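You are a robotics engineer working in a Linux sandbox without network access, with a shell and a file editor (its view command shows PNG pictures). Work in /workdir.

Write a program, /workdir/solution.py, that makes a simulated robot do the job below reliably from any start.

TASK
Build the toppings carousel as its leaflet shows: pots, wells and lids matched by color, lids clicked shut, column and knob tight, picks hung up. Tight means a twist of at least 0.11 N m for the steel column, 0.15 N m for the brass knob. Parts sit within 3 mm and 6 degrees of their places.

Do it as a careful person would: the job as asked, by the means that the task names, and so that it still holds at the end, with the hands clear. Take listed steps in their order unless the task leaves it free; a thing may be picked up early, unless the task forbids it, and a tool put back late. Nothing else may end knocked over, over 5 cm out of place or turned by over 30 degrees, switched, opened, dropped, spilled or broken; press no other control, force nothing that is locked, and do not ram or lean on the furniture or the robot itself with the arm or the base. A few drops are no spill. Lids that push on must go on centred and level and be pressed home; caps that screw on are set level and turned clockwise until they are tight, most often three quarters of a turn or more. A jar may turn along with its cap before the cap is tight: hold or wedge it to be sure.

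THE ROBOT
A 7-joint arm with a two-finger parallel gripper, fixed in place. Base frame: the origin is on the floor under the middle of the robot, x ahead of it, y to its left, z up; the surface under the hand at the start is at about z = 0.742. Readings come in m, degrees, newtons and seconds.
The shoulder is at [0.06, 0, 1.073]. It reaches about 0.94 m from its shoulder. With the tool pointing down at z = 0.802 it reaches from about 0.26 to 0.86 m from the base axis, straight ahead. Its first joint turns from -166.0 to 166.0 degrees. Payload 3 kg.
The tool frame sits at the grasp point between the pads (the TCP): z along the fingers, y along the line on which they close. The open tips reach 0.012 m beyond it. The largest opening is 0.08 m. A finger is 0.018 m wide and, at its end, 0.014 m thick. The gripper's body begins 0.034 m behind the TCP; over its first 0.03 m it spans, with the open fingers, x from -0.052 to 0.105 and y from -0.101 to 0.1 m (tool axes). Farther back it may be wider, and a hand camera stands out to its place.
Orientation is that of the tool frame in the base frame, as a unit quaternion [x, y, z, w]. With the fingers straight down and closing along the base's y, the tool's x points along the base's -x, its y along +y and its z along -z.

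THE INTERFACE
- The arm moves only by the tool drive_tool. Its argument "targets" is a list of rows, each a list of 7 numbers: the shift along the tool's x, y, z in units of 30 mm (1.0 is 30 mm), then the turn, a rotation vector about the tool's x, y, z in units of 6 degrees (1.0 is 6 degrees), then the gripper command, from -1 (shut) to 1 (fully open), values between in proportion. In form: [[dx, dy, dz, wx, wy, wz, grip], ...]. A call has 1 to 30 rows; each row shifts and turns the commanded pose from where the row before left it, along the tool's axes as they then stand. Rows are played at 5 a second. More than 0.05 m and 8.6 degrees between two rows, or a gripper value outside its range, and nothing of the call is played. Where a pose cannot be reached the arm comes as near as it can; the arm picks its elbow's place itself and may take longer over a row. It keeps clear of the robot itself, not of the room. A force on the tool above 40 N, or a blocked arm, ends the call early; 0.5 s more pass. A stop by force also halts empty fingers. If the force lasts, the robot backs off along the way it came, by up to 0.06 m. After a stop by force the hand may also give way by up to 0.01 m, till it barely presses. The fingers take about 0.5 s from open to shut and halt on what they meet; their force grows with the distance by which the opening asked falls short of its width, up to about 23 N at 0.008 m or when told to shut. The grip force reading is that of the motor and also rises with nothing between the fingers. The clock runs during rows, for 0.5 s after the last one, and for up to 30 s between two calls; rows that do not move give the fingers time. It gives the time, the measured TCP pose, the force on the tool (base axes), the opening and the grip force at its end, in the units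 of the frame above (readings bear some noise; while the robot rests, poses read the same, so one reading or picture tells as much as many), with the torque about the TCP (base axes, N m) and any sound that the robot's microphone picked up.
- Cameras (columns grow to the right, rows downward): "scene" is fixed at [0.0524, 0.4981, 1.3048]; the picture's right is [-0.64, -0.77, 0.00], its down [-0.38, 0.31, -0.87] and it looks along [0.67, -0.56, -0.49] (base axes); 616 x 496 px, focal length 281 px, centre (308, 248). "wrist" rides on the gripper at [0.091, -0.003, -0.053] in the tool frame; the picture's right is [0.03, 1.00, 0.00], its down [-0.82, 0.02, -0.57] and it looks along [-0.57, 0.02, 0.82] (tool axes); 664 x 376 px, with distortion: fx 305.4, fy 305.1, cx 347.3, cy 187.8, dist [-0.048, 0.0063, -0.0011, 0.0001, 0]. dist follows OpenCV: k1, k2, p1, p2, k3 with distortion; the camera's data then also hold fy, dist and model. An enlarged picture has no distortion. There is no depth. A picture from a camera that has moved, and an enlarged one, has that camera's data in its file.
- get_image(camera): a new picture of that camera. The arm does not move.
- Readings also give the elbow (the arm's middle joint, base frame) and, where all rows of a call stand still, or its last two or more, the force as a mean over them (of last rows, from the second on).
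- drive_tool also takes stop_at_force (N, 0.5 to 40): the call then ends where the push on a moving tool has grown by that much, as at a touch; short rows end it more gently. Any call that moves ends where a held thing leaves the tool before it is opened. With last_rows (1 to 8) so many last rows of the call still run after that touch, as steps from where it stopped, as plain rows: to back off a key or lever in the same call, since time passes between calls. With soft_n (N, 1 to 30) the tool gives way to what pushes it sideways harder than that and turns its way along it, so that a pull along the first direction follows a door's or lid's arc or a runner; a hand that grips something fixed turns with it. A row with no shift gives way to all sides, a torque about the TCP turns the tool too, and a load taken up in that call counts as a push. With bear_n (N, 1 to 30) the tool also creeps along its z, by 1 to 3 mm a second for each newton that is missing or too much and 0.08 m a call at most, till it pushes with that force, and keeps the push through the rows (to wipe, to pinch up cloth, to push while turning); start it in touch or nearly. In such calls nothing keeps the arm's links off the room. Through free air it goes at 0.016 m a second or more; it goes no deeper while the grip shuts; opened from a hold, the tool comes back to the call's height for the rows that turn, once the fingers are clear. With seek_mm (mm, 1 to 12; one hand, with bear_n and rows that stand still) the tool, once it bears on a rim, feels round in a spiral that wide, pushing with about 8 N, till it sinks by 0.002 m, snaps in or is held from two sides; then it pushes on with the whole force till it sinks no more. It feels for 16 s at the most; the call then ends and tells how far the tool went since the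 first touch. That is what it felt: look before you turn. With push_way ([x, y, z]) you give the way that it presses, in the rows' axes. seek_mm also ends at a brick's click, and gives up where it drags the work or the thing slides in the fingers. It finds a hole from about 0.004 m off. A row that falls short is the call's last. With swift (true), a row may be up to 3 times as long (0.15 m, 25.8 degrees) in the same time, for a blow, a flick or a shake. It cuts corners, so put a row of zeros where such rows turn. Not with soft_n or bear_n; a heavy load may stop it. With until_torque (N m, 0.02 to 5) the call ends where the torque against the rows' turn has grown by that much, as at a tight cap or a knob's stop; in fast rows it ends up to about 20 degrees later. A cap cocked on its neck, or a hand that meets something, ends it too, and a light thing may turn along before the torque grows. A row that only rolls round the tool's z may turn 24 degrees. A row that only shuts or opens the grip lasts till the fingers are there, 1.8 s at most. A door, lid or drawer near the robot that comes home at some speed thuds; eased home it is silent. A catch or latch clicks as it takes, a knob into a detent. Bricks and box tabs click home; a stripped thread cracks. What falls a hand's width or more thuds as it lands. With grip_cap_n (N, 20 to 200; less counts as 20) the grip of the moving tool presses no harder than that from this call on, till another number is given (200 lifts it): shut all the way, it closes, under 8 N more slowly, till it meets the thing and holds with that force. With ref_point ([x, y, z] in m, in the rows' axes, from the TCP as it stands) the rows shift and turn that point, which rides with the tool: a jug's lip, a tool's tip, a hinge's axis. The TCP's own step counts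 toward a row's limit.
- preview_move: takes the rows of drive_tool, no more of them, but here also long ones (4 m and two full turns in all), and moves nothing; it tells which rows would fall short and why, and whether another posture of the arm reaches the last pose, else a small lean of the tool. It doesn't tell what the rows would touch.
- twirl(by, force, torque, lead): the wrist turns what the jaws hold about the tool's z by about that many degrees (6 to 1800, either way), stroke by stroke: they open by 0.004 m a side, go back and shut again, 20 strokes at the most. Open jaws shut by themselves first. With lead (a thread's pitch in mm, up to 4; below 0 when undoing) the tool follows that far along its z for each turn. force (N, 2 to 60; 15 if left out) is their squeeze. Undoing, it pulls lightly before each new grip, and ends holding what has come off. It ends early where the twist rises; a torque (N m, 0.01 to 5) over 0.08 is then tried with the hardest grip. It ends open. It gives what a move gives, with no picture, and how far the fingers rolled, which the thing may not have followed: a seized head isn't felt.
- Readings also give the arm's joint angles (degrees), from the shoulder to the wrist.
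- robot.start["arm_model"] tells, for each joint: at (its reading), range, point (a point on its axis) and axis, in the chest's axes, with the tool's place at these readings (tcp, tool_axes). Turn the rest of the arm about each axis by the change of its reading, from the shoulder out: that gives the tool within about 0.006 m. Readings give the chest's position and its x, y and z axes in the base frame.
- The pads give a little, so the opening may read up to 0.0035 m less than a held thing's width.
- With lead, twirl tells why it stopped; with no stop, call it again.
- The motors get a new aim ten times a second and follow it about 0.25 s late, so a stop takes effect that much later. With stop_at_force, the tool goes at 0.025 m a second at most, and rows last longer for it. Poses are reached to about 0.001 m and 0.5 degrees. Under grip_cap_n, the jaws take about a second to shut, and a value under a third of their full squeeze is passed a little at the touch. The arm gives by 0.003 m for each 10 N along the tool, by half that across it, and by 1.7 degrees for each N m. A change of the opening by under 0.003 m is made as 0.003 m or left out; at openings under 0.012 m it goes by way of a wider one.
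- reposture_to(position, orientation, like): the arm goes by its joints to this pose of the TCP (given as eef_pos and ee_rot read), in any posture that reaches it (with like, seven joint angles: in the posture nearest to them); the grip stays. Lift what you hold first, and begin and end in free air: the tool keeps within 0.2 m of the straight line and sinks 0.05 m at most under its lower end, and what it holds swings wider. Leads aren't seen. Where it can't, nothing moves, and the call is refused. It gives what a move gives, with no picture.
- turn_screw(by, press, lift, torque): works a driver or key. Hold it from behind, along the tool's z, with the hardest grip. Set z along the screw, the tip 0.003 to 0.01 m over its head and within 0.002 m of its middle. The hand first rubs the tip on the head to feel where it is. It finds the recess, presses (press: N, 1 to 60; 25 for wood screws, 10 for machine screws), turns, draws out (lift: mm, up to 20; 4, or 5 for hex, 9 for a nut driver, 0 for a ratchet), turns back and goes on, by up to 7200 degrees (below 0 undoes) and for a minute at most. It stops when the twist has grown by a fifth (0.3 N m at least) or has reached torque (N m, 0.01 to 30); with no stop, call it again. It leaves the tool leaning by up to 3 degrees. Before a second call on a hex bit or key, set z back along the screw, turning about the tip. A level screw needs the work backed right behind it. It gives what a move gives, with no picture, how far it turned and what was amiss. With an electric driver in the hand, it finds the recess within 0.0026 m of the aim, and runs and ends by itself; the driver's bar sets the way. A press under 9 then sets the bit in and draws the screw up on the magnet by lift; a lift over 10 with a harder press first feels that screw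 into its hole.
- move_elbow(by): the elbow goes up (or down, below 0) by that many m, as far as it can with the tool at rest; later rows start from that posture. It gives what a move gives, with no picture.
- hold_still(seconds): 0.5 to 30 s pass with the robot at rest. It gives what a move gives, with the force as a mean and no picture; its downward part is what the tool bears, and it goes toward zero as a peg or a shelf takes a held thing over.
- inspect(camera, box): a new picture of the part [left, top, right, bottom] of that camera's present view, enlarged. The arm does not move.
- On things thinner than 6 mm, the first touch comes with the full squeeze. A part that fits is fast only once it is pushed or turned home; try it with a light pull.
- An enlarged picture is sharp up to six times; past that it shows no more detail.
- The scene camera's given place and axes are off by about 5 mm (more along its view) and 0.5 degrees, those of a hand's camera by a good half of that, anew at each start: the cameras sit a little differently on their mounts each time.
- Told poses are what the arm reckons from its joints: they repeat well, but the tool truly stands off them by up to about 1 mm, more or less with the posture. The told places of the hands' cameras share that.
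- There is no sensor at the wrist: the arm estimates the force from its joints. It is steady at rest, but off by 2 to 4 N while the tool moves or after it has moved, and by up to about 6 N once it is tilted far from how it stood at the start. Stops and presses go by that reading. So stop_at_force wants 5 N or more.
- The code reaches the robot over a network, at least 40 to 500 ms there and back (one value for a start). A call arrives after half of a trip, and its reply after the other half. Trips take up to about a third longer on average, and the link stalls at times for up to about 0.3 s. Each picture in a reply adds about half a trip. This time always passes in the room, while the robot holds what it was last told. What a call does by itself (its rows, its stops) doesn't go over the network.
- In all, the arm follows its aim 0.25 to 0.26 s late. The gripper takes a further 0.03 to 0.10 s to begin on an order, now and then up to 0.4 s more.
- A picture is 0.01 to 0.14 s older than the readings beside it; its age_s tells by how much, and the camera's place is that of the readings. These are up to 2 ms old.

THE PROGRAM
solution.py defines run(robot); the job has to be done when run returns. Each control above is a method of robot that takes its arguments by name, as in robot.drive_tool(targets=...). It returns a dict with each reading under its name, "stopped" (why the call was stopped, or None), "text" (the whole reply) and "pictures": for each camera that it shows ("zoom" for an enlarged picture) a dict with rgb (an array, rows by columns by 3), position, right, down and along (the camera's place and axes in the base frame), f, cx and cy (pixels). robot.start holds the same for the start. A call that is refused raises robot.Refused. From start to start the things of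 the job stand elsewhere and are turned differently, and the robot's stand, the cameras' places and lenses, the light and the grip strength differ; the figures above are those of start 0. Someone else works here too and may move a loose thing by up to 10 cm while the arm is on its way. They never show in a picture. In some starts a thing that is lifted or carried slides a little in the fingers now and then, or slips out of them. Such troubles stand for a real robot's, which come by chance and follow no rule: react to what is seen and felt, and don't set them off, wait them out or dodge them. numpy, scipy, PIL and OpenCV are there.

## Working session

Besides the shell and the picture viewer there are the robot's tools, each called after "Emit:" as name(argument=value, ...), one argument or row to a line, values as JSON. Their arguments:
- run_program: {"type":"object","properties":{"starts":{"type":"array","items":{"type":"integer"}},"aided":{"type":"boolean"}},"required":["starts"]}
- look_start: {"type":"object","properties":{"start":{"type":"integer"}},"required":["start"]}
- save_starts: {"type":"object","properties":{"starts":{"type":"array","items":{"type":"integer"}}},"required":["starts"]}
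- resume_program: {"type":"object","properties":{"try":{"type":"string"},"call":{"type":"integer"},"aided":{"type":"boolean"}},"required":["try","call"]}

Start 0 reads:
time_s: 0.0
eef_pos: [0.4932, 0.1165, 1.0288]
ee_rot: [0.0, 1.0, 0.0, 0.0]
wrist_force: [0.0, 0.0, 0.0]
torque: [0.0, 0.0, 0.0]
width: 0.08
gripper_force: 0.1
joint angles: [14.7, -14.0, 0.3, 140.8, 0.1, 53.2, 14.9]
elbow: [0.0629, 0.0008, 1.4]
chest position: [0.0001, -0.0, 1.073]
chest axes: [[1.0, 0.0001, 0.0], [-0.0001, 1.0, 0.0], [0.0, 0.0, 1.0]]
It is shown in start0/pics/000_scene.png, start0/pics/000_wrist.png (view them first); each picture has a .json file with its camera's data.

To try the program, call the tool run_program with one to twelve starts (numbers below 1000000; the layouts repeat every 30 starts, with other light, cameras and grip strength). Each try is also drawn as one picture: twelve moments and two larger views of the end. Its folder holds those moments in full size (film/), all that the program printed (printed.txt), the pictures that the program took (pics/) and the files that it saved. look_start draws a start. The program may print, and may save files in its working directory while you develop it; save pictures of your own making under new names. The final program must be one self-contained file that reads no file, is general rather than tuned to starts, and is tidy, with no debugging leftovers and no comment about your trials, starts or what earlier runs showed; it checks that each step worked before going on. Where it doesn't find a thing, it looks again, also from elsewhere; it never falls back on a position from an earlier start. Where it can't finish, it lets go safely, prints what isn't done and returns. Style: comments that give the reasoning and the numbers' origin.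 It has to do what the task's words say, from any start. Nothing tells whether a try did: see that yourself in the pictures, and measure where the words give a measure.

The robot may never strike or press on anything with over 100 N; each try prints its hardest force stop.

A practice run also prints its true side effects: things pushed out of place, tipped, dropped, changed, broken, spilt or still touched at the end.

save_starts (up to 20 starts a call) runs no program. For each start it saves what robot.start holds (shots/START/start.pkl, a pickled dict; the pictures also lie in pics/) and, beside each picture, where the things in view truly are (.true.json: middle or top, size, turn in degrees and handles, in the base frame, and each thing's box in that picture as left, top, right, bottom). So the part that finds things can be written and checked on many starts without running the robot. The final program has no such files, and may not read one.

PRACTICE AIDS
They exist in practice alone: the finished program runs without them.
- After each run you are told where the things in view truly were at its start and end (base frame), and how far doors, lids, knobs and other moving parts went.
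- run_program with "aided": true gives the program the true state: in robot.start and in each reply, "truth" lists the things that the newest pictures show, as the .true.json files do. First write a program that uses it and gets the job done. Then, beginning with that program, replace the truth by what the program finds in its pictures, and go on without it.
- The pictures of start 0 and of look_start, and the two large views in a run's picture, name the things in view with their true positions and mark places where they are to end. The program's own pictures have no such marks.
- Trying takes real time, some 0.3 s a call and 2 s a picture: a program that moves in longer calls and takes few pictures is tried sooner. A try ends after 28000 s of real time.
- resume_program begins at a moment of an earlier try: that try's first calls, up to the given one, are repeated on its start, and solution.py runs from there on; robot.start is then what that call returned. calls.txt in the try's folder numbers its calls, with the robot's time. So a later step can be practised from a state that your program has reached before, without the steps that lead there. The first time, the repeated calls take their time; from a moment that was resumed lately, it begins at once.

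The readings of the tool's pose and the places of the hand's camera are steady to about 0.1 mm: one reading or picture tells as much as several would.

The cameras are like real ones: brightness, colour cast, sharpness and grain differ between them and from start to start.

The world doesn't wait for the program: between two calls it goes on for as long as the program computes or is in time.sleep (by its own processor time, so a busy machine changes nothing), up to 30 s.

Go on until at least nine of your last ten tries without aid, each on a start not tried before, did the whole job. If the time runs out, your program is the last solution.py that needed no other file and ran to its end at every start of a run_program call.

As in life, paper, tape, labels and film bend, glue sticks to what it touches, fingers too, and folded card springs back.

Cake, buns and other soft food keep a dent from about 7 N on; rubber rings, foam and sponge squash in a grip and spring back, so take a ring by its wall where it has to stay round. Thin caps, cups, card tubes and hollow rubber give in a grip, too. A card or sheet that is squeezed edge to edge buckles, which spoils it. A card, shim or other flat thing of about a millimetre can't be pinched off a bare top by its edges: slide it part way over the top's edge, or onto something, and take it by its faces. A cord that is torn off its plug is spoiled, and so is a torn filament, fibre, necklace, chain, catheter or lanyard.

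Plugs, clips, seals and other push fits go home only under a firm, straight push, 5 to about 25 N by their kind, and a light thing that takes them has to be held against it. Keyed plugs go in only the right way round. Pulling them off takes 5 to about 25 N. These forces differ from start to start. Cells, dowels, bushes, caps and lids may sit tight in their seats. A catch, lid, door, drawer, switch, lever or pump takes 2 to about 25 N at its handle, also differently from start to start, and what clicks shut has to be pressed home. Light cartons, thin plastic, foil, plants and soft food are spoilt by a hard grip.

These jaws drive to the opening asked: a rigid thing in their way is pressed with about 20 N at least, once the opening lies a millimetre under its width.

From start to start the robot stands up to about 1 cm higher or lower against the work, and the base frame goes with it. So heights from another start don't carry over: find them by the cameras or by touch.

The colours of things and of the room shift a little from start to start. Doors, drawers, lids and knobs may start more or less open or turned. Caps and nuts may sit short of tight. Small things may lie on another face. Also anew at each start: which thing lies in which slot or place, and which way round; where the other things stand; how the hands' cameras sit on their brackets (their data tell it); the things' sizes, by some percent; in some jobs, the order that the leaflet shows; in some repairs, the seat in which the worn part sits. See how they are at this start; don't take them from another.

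```bash
cd /workdir && ls -laR . | head -50 && cat start0/pics/*.json; nproc; free -g; python3 -c "import cv2, scipy, numpy; print(cv2.__version__, scipy.__version__, numpy.__version__)"; pip list 2>/dev/null
```

```text
.:
total 16
drwxr-xr-x  4 agent agent 4096 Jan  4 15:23 .
drwxr-xr-x 22 root  root  4096 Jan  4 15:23 ..
drwxr-xr-x  2 agent agent 4096 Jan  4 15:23 pics
drwxr-xr-x  3 agent agent 4096 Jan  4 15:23 start0

./pics:
total 8
drwxr-xr-x 2 agent agent 4096 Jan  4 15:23 .
drwxr-xr-x 4 agent agent 4096 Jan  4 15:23 ..

./start0:
total 12
drwxr-xr-x 3 agent agent 4096 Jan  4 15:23 .
drwxr-xr-x 4 agent agent 4096 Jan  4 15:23 ..
drwxr-xr-x 2 agent agent 4096 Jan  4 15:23 pics

./start0/pics:
total 720
drwxr-xr-x 2 agent agent   4096 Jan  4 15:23 .
drwxr-xr-x 3 agent agent   4096 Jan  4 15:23 ..
-rw-r--r-- 1 agent agent    199 Jan  1  1970 000_scene.json
-rw-r--r-- 1 agent agent 417388 Jan  1  1970 000_scene.png
-rw-r--r-- 1 agent agent    276 Jan  1  1970 000_wrist.json
-rw-r--r-- 1 agent agent 300311 Jan  1  1970 000_wrist.png
{"position": [0.0524, 0.4981, 1.3048], "right": [-0.6415, -0.7671, 0.0], "down": [-0.3756, 0.3141, -0.8719], "along": [0.6689, -0.5593, -0.4896], "f": 280.7, "cx": 308.0, "cy": 248.0, "age_s": 0.066}{"position": [0.4026, 0.1124, 1.0826], "right": [-0.0283, 0.9996, 0.0035], "down": [0.8174, 0.0212, 0.5757], "along": [0.5755, 0.0191, -0.8176], "f": 305.4, "cx": 347.3, "cy": 187.8, "fy": 305.1, "dist": [-0.048, 0.0063, -0.0011, 0.0001, 0], "model": "radial", "age_s": 0.019}2
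               total        used        free      shared  buff/cache   available
Mem:               3           0           3           0           0           3
Swap:              0           0           0
4.12.0 1.16.1 2.3.5
```

View /workdir/start0/pics/000_scene.png

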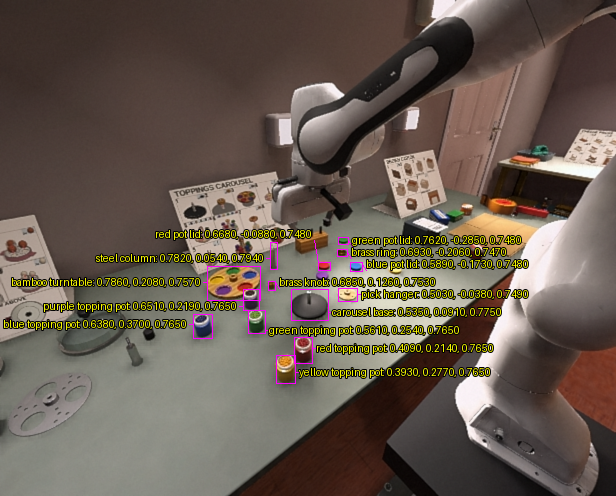

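View /workdir/start0/pics/000_wrist.png

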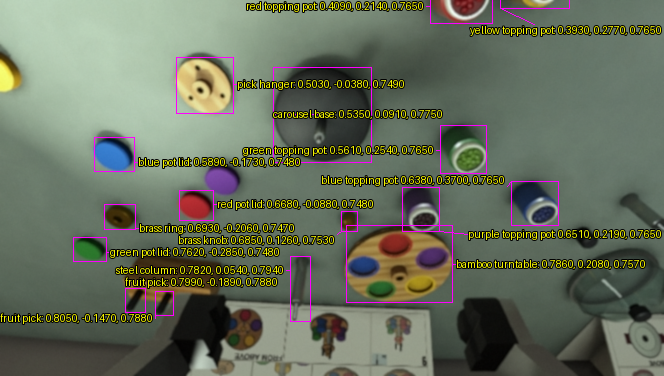

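Emit:
save_starts(
  starts=[0,1,2,3,4,5,6,7,8,9,10,11,12,13,14,15,16,17,18,19],
)

```text
shots/0: start.pkl, pics/000_scene.true.json, pics/000_wrist.true.json
shots/1: start.pkl, pics/000_scene.true.json, pics/000_wrist.true.json
shots/2: start.pkl, pics/000_scene.true.json, pics/000_wrist.true.json
shots/3: start.pkl, pics/000_scene.true.json, pics/000_wrist.true.json
shots/4: start.pkl, pics/000_scene.true.json, pics/000_wrist.true.json
shots/5: start.pkl, pics/000_scene.true.json, pics/000_wrist.true.json
shots/6: start.pkl, pics/000_scene.true.json, pics/000_wrist.true.json
shots/7: start.pkl, pics/000_scene.true.json, pics/000_wrist.true.json
shots/8: start.pkl, pics/000_scene.true.json, pics/000_wrist.true.json
shots/9: start.pkl, pics/000_scene.true.json, pics/000_wrist.true.json
shots/10: start.pkl, pics/000_scene.true.json, pics/000_wrist.true.json
shots/11: start.pkl, pics/000_scene.true.json, pics/000_wrist.true.json
shots/12: start.pkl, pics/000_scene.true.json, pics/000_wrist.true.json
shots/13: start.pkl, pics/000_scene.true.json, pics/000_wrist.true.json
shots/14: start.pkl, pics/000_scene.true.json, pics/000_wrist.true.json
shots/15: start.pkl, pics/000_scene.true.json, pics/000_wrist.true.json
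shots/16: start.pkl, pics/000_scene.true.json, pics/000_wrist.true.json
shots/17: start.pkl, pics/000_scene.true.json, pics/000_wrist.true.json
shots/18: start.pkl, pics/000_scene.true.json, pics/000_wrist.true.json
shots/19: start.pkl, pics/000_scene.true.json, pics/000_wrist.true.json
```

```bash
cd /workdir && ls -R . | head -60
```

```text
.:
pics
shots
start0

./pics:

./shots:
0
1
10
11
12
13
14
15
16
17
18
19
2
3
4
5
6
7
8
9

./shots/0:
pics
start.pkl

./shots/0/pics:
000_scene.json
000_scene.png
000_scene.true.json
000_wrist.json
000_wrist.png
000_wrist.true.json

./shots/1:
pics
start.pkl

./shots/1/pics:
000_scene.json
000_scene.png
000_scene.true.json
000_wrist.json
000_wrist.png
000_wrist.true.json

./shots/10:
pics
start.pkl

./shots/10/pics:
000_scene.json
000_scene.png
```

Emit:
save_starts(
  starts=[20,21,22,23,24,25,26,27,28,29],
)

```text
shots/20: start.pkl, pics/000_scene.true.json, pics/000_wrist.true.json
shots/21: start.pkl, pics/000_scene.true.json, pics/000_wrist.true.json
shots/22: start.pkl, pics/000_scene.true.json, pics/000_wrist.true.json
shots/23: start.pkl, pics/000_scene.true.json, pics/000_wrist.true.json
shots/24: start.pkl, pics/000_scene.true.json, pics/000_wrist.true.json
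shots/25: start.pkl, pics/000_scene.true.json, pics/000_wrist.true.json
shots/26: start.pkl, pics/000_scene.true.json, pics/000_wrist.true.json
shots/27: start.pkl, pics/000_scene.true.json, pics/000_wrist.true.json
shots/28: start.pkl, pics/000_scene.true.json, pics/000_wrist.true.json
shots/29: start.pkl, pics/000_scene.true.json, pics/000_wrist.true.json
```

```bash
cd /workdir && cat shots/0/pics/000_scene.true.json; echo; cat shots/0/pics/000_wrist.true.json; python3 -c "
import pickle
d=pickle.load(open('shots/0/start.pkl','rb'))
for k,v in d.items():
    if k=='pictures':
        for c,p in v.items(): print(c,{a:(b if a!='rgb' else b.shape) for a,b in p.items()})
    else: print(k,repr(v))
"
```

```text
{"time_s": 0.0, "things": [{"name": "carousel base", "centre": [0.535, 0.091, 0.775], "size": [0.11, 0.11, 0.067], "yaw": -80.0, "tilt": 0, "foot_top_z": [0.742, 0.808], "box": [291, 289, 328, 320]}, {"name": "brass ring", "centre": [0.693, -0.206, 0.747], "size": [0.038, 0.038, 0.011], "yaw": 169.0, "tilt": 0, "foot_top_z": [0.742, 0.753], "box": [337, 249, 347, 256]}, {"name": "bamboo turntable", "centre": [0.786, 0.208, 0.757], "size": [0.169, 0.17, 0.03], "yaw": -78.0, "tilt": 0, "foot_top_z": [0.742, 0.772], "box": [207, 266, 260, 300]}, {"name": "pick hanger", "centre": [0.503, -0.038, 0.749], "size": [0.059, 0.059, 0.015], "yaw": 35.0, "tilt": 0, "foot_top_z": [0.742, 0.757], "box": [338, 288, 357, 301]}, {"name": "red topping pot", "centre": [0.409, 0.214, 0.765], "size": [0.042, 0.042, 0.047], "yaw": -74.0, "tilt": 0, "foot_top_z": [0.742, 0.789], "box": [294, 337, 312, 363]}, {"name": "blue topping pot", "centre": [0.638, 0.37, 0.765], "size": [0.042, 0.042, 0.047], "yaw": 112.0, "tilt": 0, "foot_top_z": [0.742, 0.789], "box": [193, 314, 212, 338]}, {"name":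 "green topping pot", "centre": [0.561, 0.254, 0.765], "size": [0.042, 0.042, 0.047], "yaw": -139.0, "tilt": 0, "foot_top_z": [0.742, 0.789], "box": [248, 310, 265, 333]}, {"name": "yellow topping pot", "centre": [0.393, 0.277, 0.765], "size": [0.042, 0.042, 0.047], "yaw": -166.0, "tilt": 0, "foot_top_z": [0.742, 0.789], "box": [276, 355, 295, 383]}, {"name": "purple topping pot", "centre": [0.651, 0.219, 0.765], "size": [0.042, 0.042, 0.047], "yaw": 62.0, "tilt": 0, "foot_top_z": [0.742, 0.789], "box": [243, 289, 259, 310]}, {"name": "fruit pick", "centre": [0.805, -0.147, 0.788], "size": [0.012, 0.012, 0.08], "yaw": -136.0, "tilt": 0, "foot_top_z": [0.747, 0.828]}, {"name": "fruit pick", "centre": [0.799, -0.189, 0.788], "size": [0.012, 0.012, 0.08], "yaw": 127.0, "tilt": 0, "foot_top_z": [0.747, 0.828]}, {"name": "steel column", "centre": [0.782, 0.054, 0.794], "size": [0.023, 0.023, 0.105], "yaw": 98.0, "tilt": 0, "foot_top_z": [0.742, 0.847], "box": [270, 242, 277, 269]}, {"name": "brass knob", "centre": [0.685, 0.126, 0.753], "size": [0.022, 0.022, 0.023], "yaw": 54.0, "tilt": 0, "foot_top_z": [0.742, 0.764], "box": [268, 281, 275, 290]}, {"name": "red pot lid", "centre": [0.668, -0.088, 0.748], "size": [0.043, 0.043, 0.012], "yaw": 44.0, "tilt": 0, "foot_top_z": [0.742, 0.754], "box": [318, 262, 330, 270]}, {"name": "blue pot lid", "centre": [0.589, -0.173, 0.748], "size": [0.043, 0.043, 0.012], "yaw": 33.0, "tilt": 0, "foot_top_z": [0.742, 0.754], "box": [350, 262, 362, 271]}, {"name": "green pot lid", "centre": [0.762, -0.285, 0.748], "size": [0.043, 0.043, 0.012], "yaw": 107.0, "tilt": 0, "foot_top_z": [0.742, 0.754], "box": [338, 237, 348, 244]}]}
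{"time_s": 0.0, "things": [{"name": "carousel base", "centre": [0.535, 0.091, 0.775], "size": [0.11, 0.11, 0.067], "yaw": -80.0, "tilt": 0, "foot_top_z": [0.742, 0.808], "box": [273, 67, 371, 162]}, {"name": "brass ring", "centre": [0.693, -0.206, 0.747], "size": [0.038, 0.038, 0.011], "yaw": 169.0, "tilt": 0, "foot_top_z": [0.742, 0.753], "box": [104, 204, 135, 229]}, {"name": "bamboo turntable", "centre": [0.786, 0.208, 0.757], "size": [0.169, 0.17, 0.03], "yaw": -78.0, "tilt": 0, "foot_top_z": [0.742, 0.772], "box": [346, 225, 452, 302]}, {"name": "pick hanger", "centre": [0.503, -0.038, 0.749], "size": [0.059, 0.059, 0.015], "yaw": 35.0, "tilt": 0, "foot_top_z": [0.742, 0.757], "box": [176, 57, 233, 113]}, {"name": "red topping pot", "centre": [0.409, 0.214, 0.765], "size": [0.042, 0.042, 0.047], "yaw": -74.0, "tilt": 0, "foot_top_z": [0.742, 0.789], "box": [430, -20, 492, 23]}, {"name": "blue topping pot", "centre": [0.638, 0.37, 0.765], "size": [0.042, 0.042, 0.047], "yaw": 112.0, "tilt": 0, "foot_top_z": [0.742, 0.789], "box": [511, 181, 558, 225]}, {"name": "green topping pot", "centre": [0.561, 0.254, 0.765], "size": [0.042, 0.042, 0.047], "yaw": -139.0, "tilt": 0, "foot_top_z": [0.742, 0.789], "box": [440, 125, 486, 173]}, {"name": "yellow topping pot", "centre": [0.393, 0.277, 0.765], "size": [0.042, 0.042, 0.047], "yaw": -166.0, "tilt": 0, "foot_top_z": [0.742, 0.789], "box": [500, -18, 569, 8]}, {"name": "purple topping pot", "centre": [0.651, 0.219, 0.765], "size": [0.042, 0.042, 0.047], "yaw": 62.0, "tilt": 0, "foot_top_z": [0.742, 0.789], "box": [402, 187, 439, 231]}, {"name": "fruit pick", "centre": [0.805, -0.147, 0.788], "size": [0.012, 0.012, 0.08], "yaw": -136.0, "tilt": 0, "foot_top_z": [0.747, 0.828], "box": [155, 291, 173, 315]}, {"name": "fruit pick",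 "centre": [0.799, -0.189, 0.788], "size": [0.012, 0.012, 0.08], "yaw": 127.0, "tilt": 0, "foot_top_z": [0.747, 0.828], "box": [125, 288, 145, 312]}, {"name": "steel column", "centre": [0.782, 0.054, 0.794], "size": [0.023, 0.023, 0.105], "yaw": 98.0, "tilt": 0, "foot_top_z": [0.742, 0.847], "box": [290, 256, 310, 321]}, {"name": "brass knob", "centre": [0.685, 0.126, 0.753], "size": [0.022, 0.022, 0.023], "yaw": 54.0, "tilt": 0, "foot_top_z": [0.742, 0.764], "box": [341, 211, 357, 231]}, {"name": "red pot lid", "centre": [0.668, -0.088, 0.748], "size": [0.043, 0.043, 0.012], "yaw": 44.0, "tilt": 0, "foot_top_z": [0.742, 0.754], "box": [179, 190, 213, 220]}, {"name": "blue pot lid", "centre": [0.589, -0.173, 0.748], "size": [0.043, 0.043, 0.012], "yaw": 33.0, "tilt": 0, "foot_top_z": [0.742, 0.754], "box": [94, 137, 134, 171]}, {"name": "green pot lid", "centre": [0.762, -0.285, 0.748], "size": [0.043, 0.043, 0.012], "yaw": 107.0, "tilt": 0, "foot_top_z": [0.742, 0.754], "box": [73, 237, 106, 261]}]}stopped None
text 'time_s: 0.0\neef_pos: [0.4932, 0.1165, 1.0288]\nee_rot: [0.0, 1.0, 0.0, 0.0]\nwrist_force: [0.0, 0.0, 0.0]\ntorque: [0.0, 0.0, 0.0]\nwidth: 0.08\ngripper_force: 0.1\njoint angles: [14.7, -14.0, 0.3, 140.8, 0.1, 53.2, 14.9]\nelbow: [0.0629, 0.0008, 1.4]\nchest position: [0.0001, -0.0, 1.073]\nchest axes: [[1.0, 0.0001, 0.0], [-0.0001, 1.0, 0.0], [0.0, 0.0, 1.0]]'
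time_s 0.0
eef_pos [0.4932, 0.1165, 1.0288]
ee_rot [0.0, 1.0, 0.0, 0.0]
wrist_force [0.0, 0.0, 0.0]
torque [0.0, 0.0, 0.0]
width 0.08
gripper_force 0.1
joint angles [14.7, -14.0, 0.3, 140.8, 0.1, 53.2, 14.9]
elbow [0.0629, 0.0008, 1.4]
chest position [0.0001, -0.0, 1.073]
chest axes [[1.0, 0.0001, 0.0], [-0.0001, 1.0, 0.0], [0.0, 0.0, 1.0]]
scene {'position': array([0.0524, 0.4981, 1.3048]), 'right': array([-0.6415, -0.7671,  0.    ]), 'down': array([-0.3756,  0.3141, -0.8719]), 'along': array([ 0.6689, -0.5593, -0.4896]), 'f': 280.7, 'cx': 308.0, 'cy': 248.0, 'age_s': 0.066, 'rgb': (496, 616, 3)}
wrist {'position': array([0.4026, 0.1124, 1.0826]), 'right': array([-0.0283,  0.9996,  0.0035]), 'down': array([0.8174, 0.0212, 0.5757]), 'along': array([ 0.5755,  0.0191, -0.8176]), 'f': 305.4, 'cx': 347.3, 'cy': 187.8, 'fy': 305.1, 'dist': array([-0.048 ,  0.0063, -0.0011,  0.0001,  0.    ]), 'model': 'radial', 'age_s': 0.019, 'rgb': (376, 664, 3)}
arm_model {'at': [14.73, -14.02, 0.29, 140.81, 0.11, 53.16, 14.91], 'range': [[-164.0, 164.0], [-99.0, 99.0], [-164.0, 164.0], [6.0, 174.0], [-164.0, 164.0], [-33.0, 179.0], [-209.0, 119.0]], 'point': [[0.06, 0.0, 0.0], [0.06, 0.0, 0.0], [-0.014, -0.0195, 0.3066], [0.0633, 0.0013, 0.3266], [0.4081, 0.0936, 0.1626], [0.4081, 0.0936, 0.1626], [0.4932, 0.1163, 0.0557]], 'axis': [[0.0, 0.0, 1.0], [-0.2543, 0.9671, 0.0], [-0.2342, -0.0616, 0.9702], [-0.2591, 0.9659, -0.0012], [0.7736, 0.2067, -0.599], [-0.2579, 0.9662, 0.0004], [0.0007, 0.0005, -1.0]], 'slides': [False, False, False, False, False, False, False], 'tcp': [0.4932, 0.1164, -0.0443], 'tool_axes': [[-1.0, -0.0006, -0.0006], [-0.0006, 1.0, 0.0005], [0.0007, 0.0005, -1.0]]}
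```

```bash
cd /workdir && python3 -c "
import pickle,cv2,numpy as np
for g in range(5):
  ims=[]
  for s in range(g*6,g*6+6):
    d=pickle.load(open(f'shots/{s}/start.pkl','rb'))
    im=d['pictures']['scene']['rgb'][120:460,60:540]
    im=cv2.resize(im,None,fx=1.5,fy=1.5,interpolation=cv2.INTER_CUBIC)
    cv2.putText(im,str(s),(10,30),0,1,(255,255,0),2)
    ims.append(im)
  cv2.imwrite(f'/tmp/sc{g}.png',np.vstack([np.hstack(ims[i:i+2]) for i in (0,2,4)])[:,:,::-1])
  ims=[]
  for s in range(g*6,g*6+6):
    d=pickle.load(open(f'shots/{s}/start.pkl','rb'))
    im=d['pictures']['wrist']['rgb'].copy()
    cv2.putText(im,str(s),(10,30),0,1,(255,255,0),2)
    ims.append(im)
  cv2.imwrite(f'/tmp/wr{g}.png',np.vstack([np.hstack(ims[i:i+2]) for i in (0,2,4)])[:,:,::-1])
import json,collections
R=collections.defaultdict(list)
for s in range(30):
    d=pickle.load(open(f'shots/{s}/start.pkl','rb'))
    T={}
    for c in ('scene','wrist'):
        for t in json.load(open(f'shots/{s}/pics/000_{c}.true.json'))['things']:
            T[(t['name'],tuple(t['centre']))]=t
    print(s,d['eef_pos'],len(T),[ (t['centre'][:2]) for t in T.values() if t['name']=='carousel base'],[ (t['centre'][:2]) for t in T.values() if t['name']=='fruit pick'], d['pictures']['scene']['position'],d['pictures']['wrist']['f'],d['pictures']['wrist']['rgb'].shape)
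    for t in T.values(): R[t['name']].append(t['centre']+t['size']+t['foot_top_z']+[t['tilt']])
np.set_printoptions(linewidth=200,suppress=True)
for k,v in R.items():
    v=np.array(v); print(k,len(v),v.min(0),v.max(0))
"
```

```text
0 [0.4932, 0.1165, 1.0288] 16 [[0.535, 0.091]] [[0.805, -0.147], [0.799, -0.189]] [0.0524 0.4981 1.3048] 305.4 (376, 664, 3)
1 [0.3584, -0.1551, 1.0193] 16 [[0.679, 0.043]] [[0.774, -0.116], [0.773, -0.16], [0.772, -0.204]] [0.0524 0.4994 1.4716] 283.9 (376, 664, 3)
2 [0.3669, 0.3171, 1.041] 16 [[0.597, 0.055]] [[0.771, -0.127], [0.753, -0.171], [0.735, -0.214]] [ 0.0517 -0.6474  1.3007] 278.2 (376, 664, 3)
3 [0.4022, -0.1929, 0.9869] 16 [[0.574, 0.023]] [[0.799, -0.232], [0.796, -0.278], [0.793, -0.325]] [0.4001 0.4978 1.4576] 303.9 (376, 664, 3)
4 [0.4857, -0.006, 1.0463] 16 [[0.668, 0.137]] [[0.807, -0.114], [0.792, -0.155], [0.777, -0.197]] [0.2221 0.4986 1.4629] 272.1 (376, 664, 3)
5 [0.3631, -0.1672, 1.0434] 16 [[0.718, 0.123]] [[0.865, -0.006], [0.844, -0.048], [0.823, -0.089]] [0.0524 0.4981 1.2976] 254.4 (376, 664, 3)
6 [0.4812, 0.0591, 1.0557] 16 [[0.65, 0.203]] [[0.783, -0.034], [0.797, -0.078], [0.812, -0.121]] [ 0.221  -0.6474  1.3042] 270.4 (376, 664, 3)
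7 [0.3707, 0.2846, 1.0432] 16 [[0.568, 0.118]] [[0.729, 0.002], [0.743, -0.039], [0.757, -0.08]] [ 0.401  -0.4971  1.3029] 315.6 (376, 664, 3)
8 [0.4923, 0.1629, 1.0406] 16 [[0.338, 0.403]] [[0.583, 0.549], [0.61, 0.516], [0.638, 0.483]] [0.2211 0.4997 1.4597] 282.7 (376, 664, 3)
9 [0.4271, 0.2301, 1.0603] 16 [[0.543, 0.082]] [[0.818, -0.155], [0.819, -0.197], [0.82, -0.239]] [ 0.4005 -0.4979  1.46  ] 287.6 (376, 664, 3)
10 [0.5041, -0.1233, 1.0921] 16 [[0.549, 0.121]] [[0.781, -0.106], [0.788, -0.149], [0.795, -0.192]] [0.2211 0.498  1.4681] 248.6 (376, 664, 3)
11 [0.3874, -0.0709, 1.0667] 16 [[0.632, 0.227]] [[0.719, 0.07], [0.718, 0.025], [0.716, -0.021]] [ 0.0511 -0.647   1.3094] 269.6 (376, 664, 3)
12 [0.5258, -0.1082, 1.0909] 16 [[0.482, 0.288]] [[0.734, 0.079], [0.767, 0.046], [0.8, 0.012]] [ 0.2206 -0.6467  1.4617] 320.8 (376, 664, 3)
13 [0.4222, 0.2211, 1.0115] 16 [[0.655, 0.046]] [[0.709, -0.268], [0.686, -0.305], [0.664, -0.341]] [ 0.0522 -0.499   1.4543] 261.7 (376, 664, 3)
14 [0.3909, 0.2873, 1.005] 16 [[0.547, 0.127]] [[0.806, -0.043], [0.798, -0.088], [0.789, -0.133]] [ 0.0523 -0.4981  1.3071] 343.8 (376, 664, 3)
15 [0.4696, -0.1206, 0.9814] 16 [[0.564, 0.206]] [[0.679, -0.053], [0.688, -0.095], [0.697, -0.137]] [0.2214 0.648  1.4579] 257.1 (376, 664, 3)
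16 [0.3102, -0.3985, 1.0155] 16 [[0.597, -0.314]] [[0.593, -0.484], [0.578, -0.523], [0.564, -0.562]] [0.0505 0.6469 1.4637] 249.1 (376, 664, 3)
17 [0.3958, 0.2294, 1.0583] 16 [[0.538, 0.273]] [[0.837, 0.003], [0.821, -0.041], [0.805, -0.084]] [0.4005 0.4984 1.3   ] 313.7 (376, 664, 3)
18 [0.4511, 0.2928, 1.0296] 16 [[0.387, 0.265]] [[0.747, 0.434], [0.776, 0.396], [0.804, 0.359]] [0.0518 0.6491 1.471 ] 297.0 (376, 664, 3)
19 [0.3942, 0.3723, 1.0523] 16 [[0.589, 0.202]] [[0.84, -0.048], [0.855, -0.089], [0.87, -0.129]] [ 0.4015 -0.498   1.4661] 254.0 (376, 664, 3)
20 [0.3913, 0.1236, 1.0472] 16 [[0.533, 0.16]] [[0.776, -0.055], [0.764, -0.095], [0.751, -0.135]] [0.2222 0.6484 1.3084] 252.2 (376, 664, 3)
21 [0.5567, 0.0026, 1.0102] 16 [[0.604, 0.231]] [[0.726, -0.02], [0.74, -0.064], [0.754, -0.109]] [0.2223 0.4993 1.3103] 253.3 (376, 664, 3)
22 [0.3257, -0.3175, 1.0816] 16 [[0.376, -0.328]] [[0.404, -0.66], [0.363, -0.676], [0.322, -0.692]] [ 0.0521 -0.5     1.303 ] 243.5 (376, 664, 3)
23 [0.4578, -0.1615, 1.0214] 16 [[0.6, 0.191]] [[0.773, -0.017], [0.765, -0.062], [0.757, -0.107]] [0.2214 0.4983 1.303 ] 298.6 (376, 664, 3)
24 [0.2981, 0.4252, 1.034] 16 [[0.593, 0.196]] [[0.79, -0.086], [0.778, -0.132], [0.766, -0.178]] [ 0.2218 -0.6472  1.4633] 286.9 (376, 664, 3)
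25 [0.432, 0.2896, 1.0729] 16 [[0.65, 0.213]] [[0.78, 0.107], [0.759, 0.065], [0.739, 0.022]] [0.0521 0.6483 1.3057] 284.7 (376, 664, 3)
26 [0.3857, -0.1411, 1.0115] 16 [[0.716, 0.108]] [[0.809, -0.146], [0.79, -0.188], [0.772, -0.231]] [0.4004 0.4978 1.3005] 261.3 (376, 664, 3)
27 [0.2138, 0.4232, 0.9977] 16 [[0.662, 0.289]] [[0.751, -0.07]] [ 0.0515 -0.6468  1.3048] 293.6 (376, 664, 3)
28 [0.4144, 0.0929, 1.0638] 16 [[0.611, 0.283]] [[0.766, 0.155], [0.798, 0.119], [0.83, 0.084]] [ 0.4014 -0.6471  1.2982] 309.6 (376, 664, 3)
29 [0.4738, 0.1035, 1.0025] 16 [[0.517, 0.331]] [[0.725, 0.062], [0.748, 0.022], [0.772, -0.018]] [ 0.0525 -0.4979  1.3053] 267.0 (376, 664, 3)
carousel base 30 [ 0.338 -0.328  0.766  0.107  0.107  0.065  0.732  0.799  0.   ] [0.718 0.403 0.783 0.124 0.124 0.075 0.748 0.82  0.   ]
brass ring 30 [ 0.254 -0.627  0.737  0.037  0.037  0.011  0.732  0.743  0.   ] [0.758 0.401 0.754 0.043 0.043 0.013 0.748 0.76  0.   ]
bamboo turntable 30 [ 0.263 -0.404  0.747  0.165  0.166  0.03   0.732  0.762  0.   ] [0.896 0.817 0.764 0.19  0.192 0.034 0.748 0.78  0.   ]
pick hanger 30 [ 0.351 -0.562  0.739  0.057  0.057  0.015  0.732  0.747  0.   ] [0.833 0.462 0.756 0.066 0.066 0.017 0.748 0.764 0.   ]
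red topping pot 30 [ 0.276 -0.099  0.756  0.041  0.041  0.046  0.732  0.78   0.   ] [0.777 0.607 0.773 0.047 0.047 0.053 0.748 0.798 0.   ]
blue topping pot 30 [ 0.146 -0.214  0.756  0.041  0.041  0.046  0.732  0.78   0.   ] [0.717 0.627 0.773 0.047 0.047 0.053 0.748 0.798 0.   ]
green topping pot 30 [ 0.053 -0.26   0.756  0.041  0.041  0.046  0.732  0.78   0.   ] [0.702 0.675 0.773 0.047 0.047 0.053 0.748 0.798 0.   ]
yellow topping pot 30 [ 0.088 -0.292  0.756  0.041  0.041  0.046  0.732  0.78   0.   ] [0.758 0.704 0.773 0.047 0.047 0.053 0.748 0.798 0.   ]
purple topping pot 30 [ 0.249 -0.16   0.756  0.041  0.041  0.046  0.732  0.78   0.   ] [0.651 0.628 0.773 0.047 0.047 0.053 0.748 0.798 0.   ]
fruit pick 87 [ 0.322 -0.692  0.778  0.011  0.011  0.079  0.737  0.819  0.   ] [0.87  0.549 0.797 0.013 0.013 0.091 0.754 0.841 0.   ]
steel column 30 [ 0.524 -0.582  0.785  0.022  0.022  0.103  0.732  0.838  0.   ] [0.869 0.626 0.804 0.026 0.026 0.118 0.748 0.862 0.   ]
brass knob 30 [ 0.379 -0.48   0.743  0.021  0.021  0.022  0.732  0.755  0.   ] [0.857 0.579 0.76  0.025 0.025 0.026 0.748 0.772 0.   ]
red pot lid 30 [ 0.369 -0.648  0.738  0.042  0.042  0.012  0.732  0.744  0.   ] [0.75  0.324 0.755 0.049 0.048 0.014 0.748 0.761 0.   ]
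blue pot lid 30 [ 0.24  -0.346  0.738  0.042  0.042  0.012  0.732  0.744  0.   ] [0.901 0.27  0.755 0.049 0.048 0.014 0.748 0.761 0.   ]
green pot lid 2 [ 0.436 -0.285  0.747  0.043  0.042  0.012  0.74   0.753  0.   ] [0.762 0.265 0.748 0.043 0.043 0.012 0.742 0.754 0.   ]
yellow pot lid 1 [0.518 0.256 0.747 0.043 0.042 0.012 0.74  0.753 0.   ] [0.518 0.256 0.747 0.043 0.042 0.012 0.74  0.753 0.   ]
```

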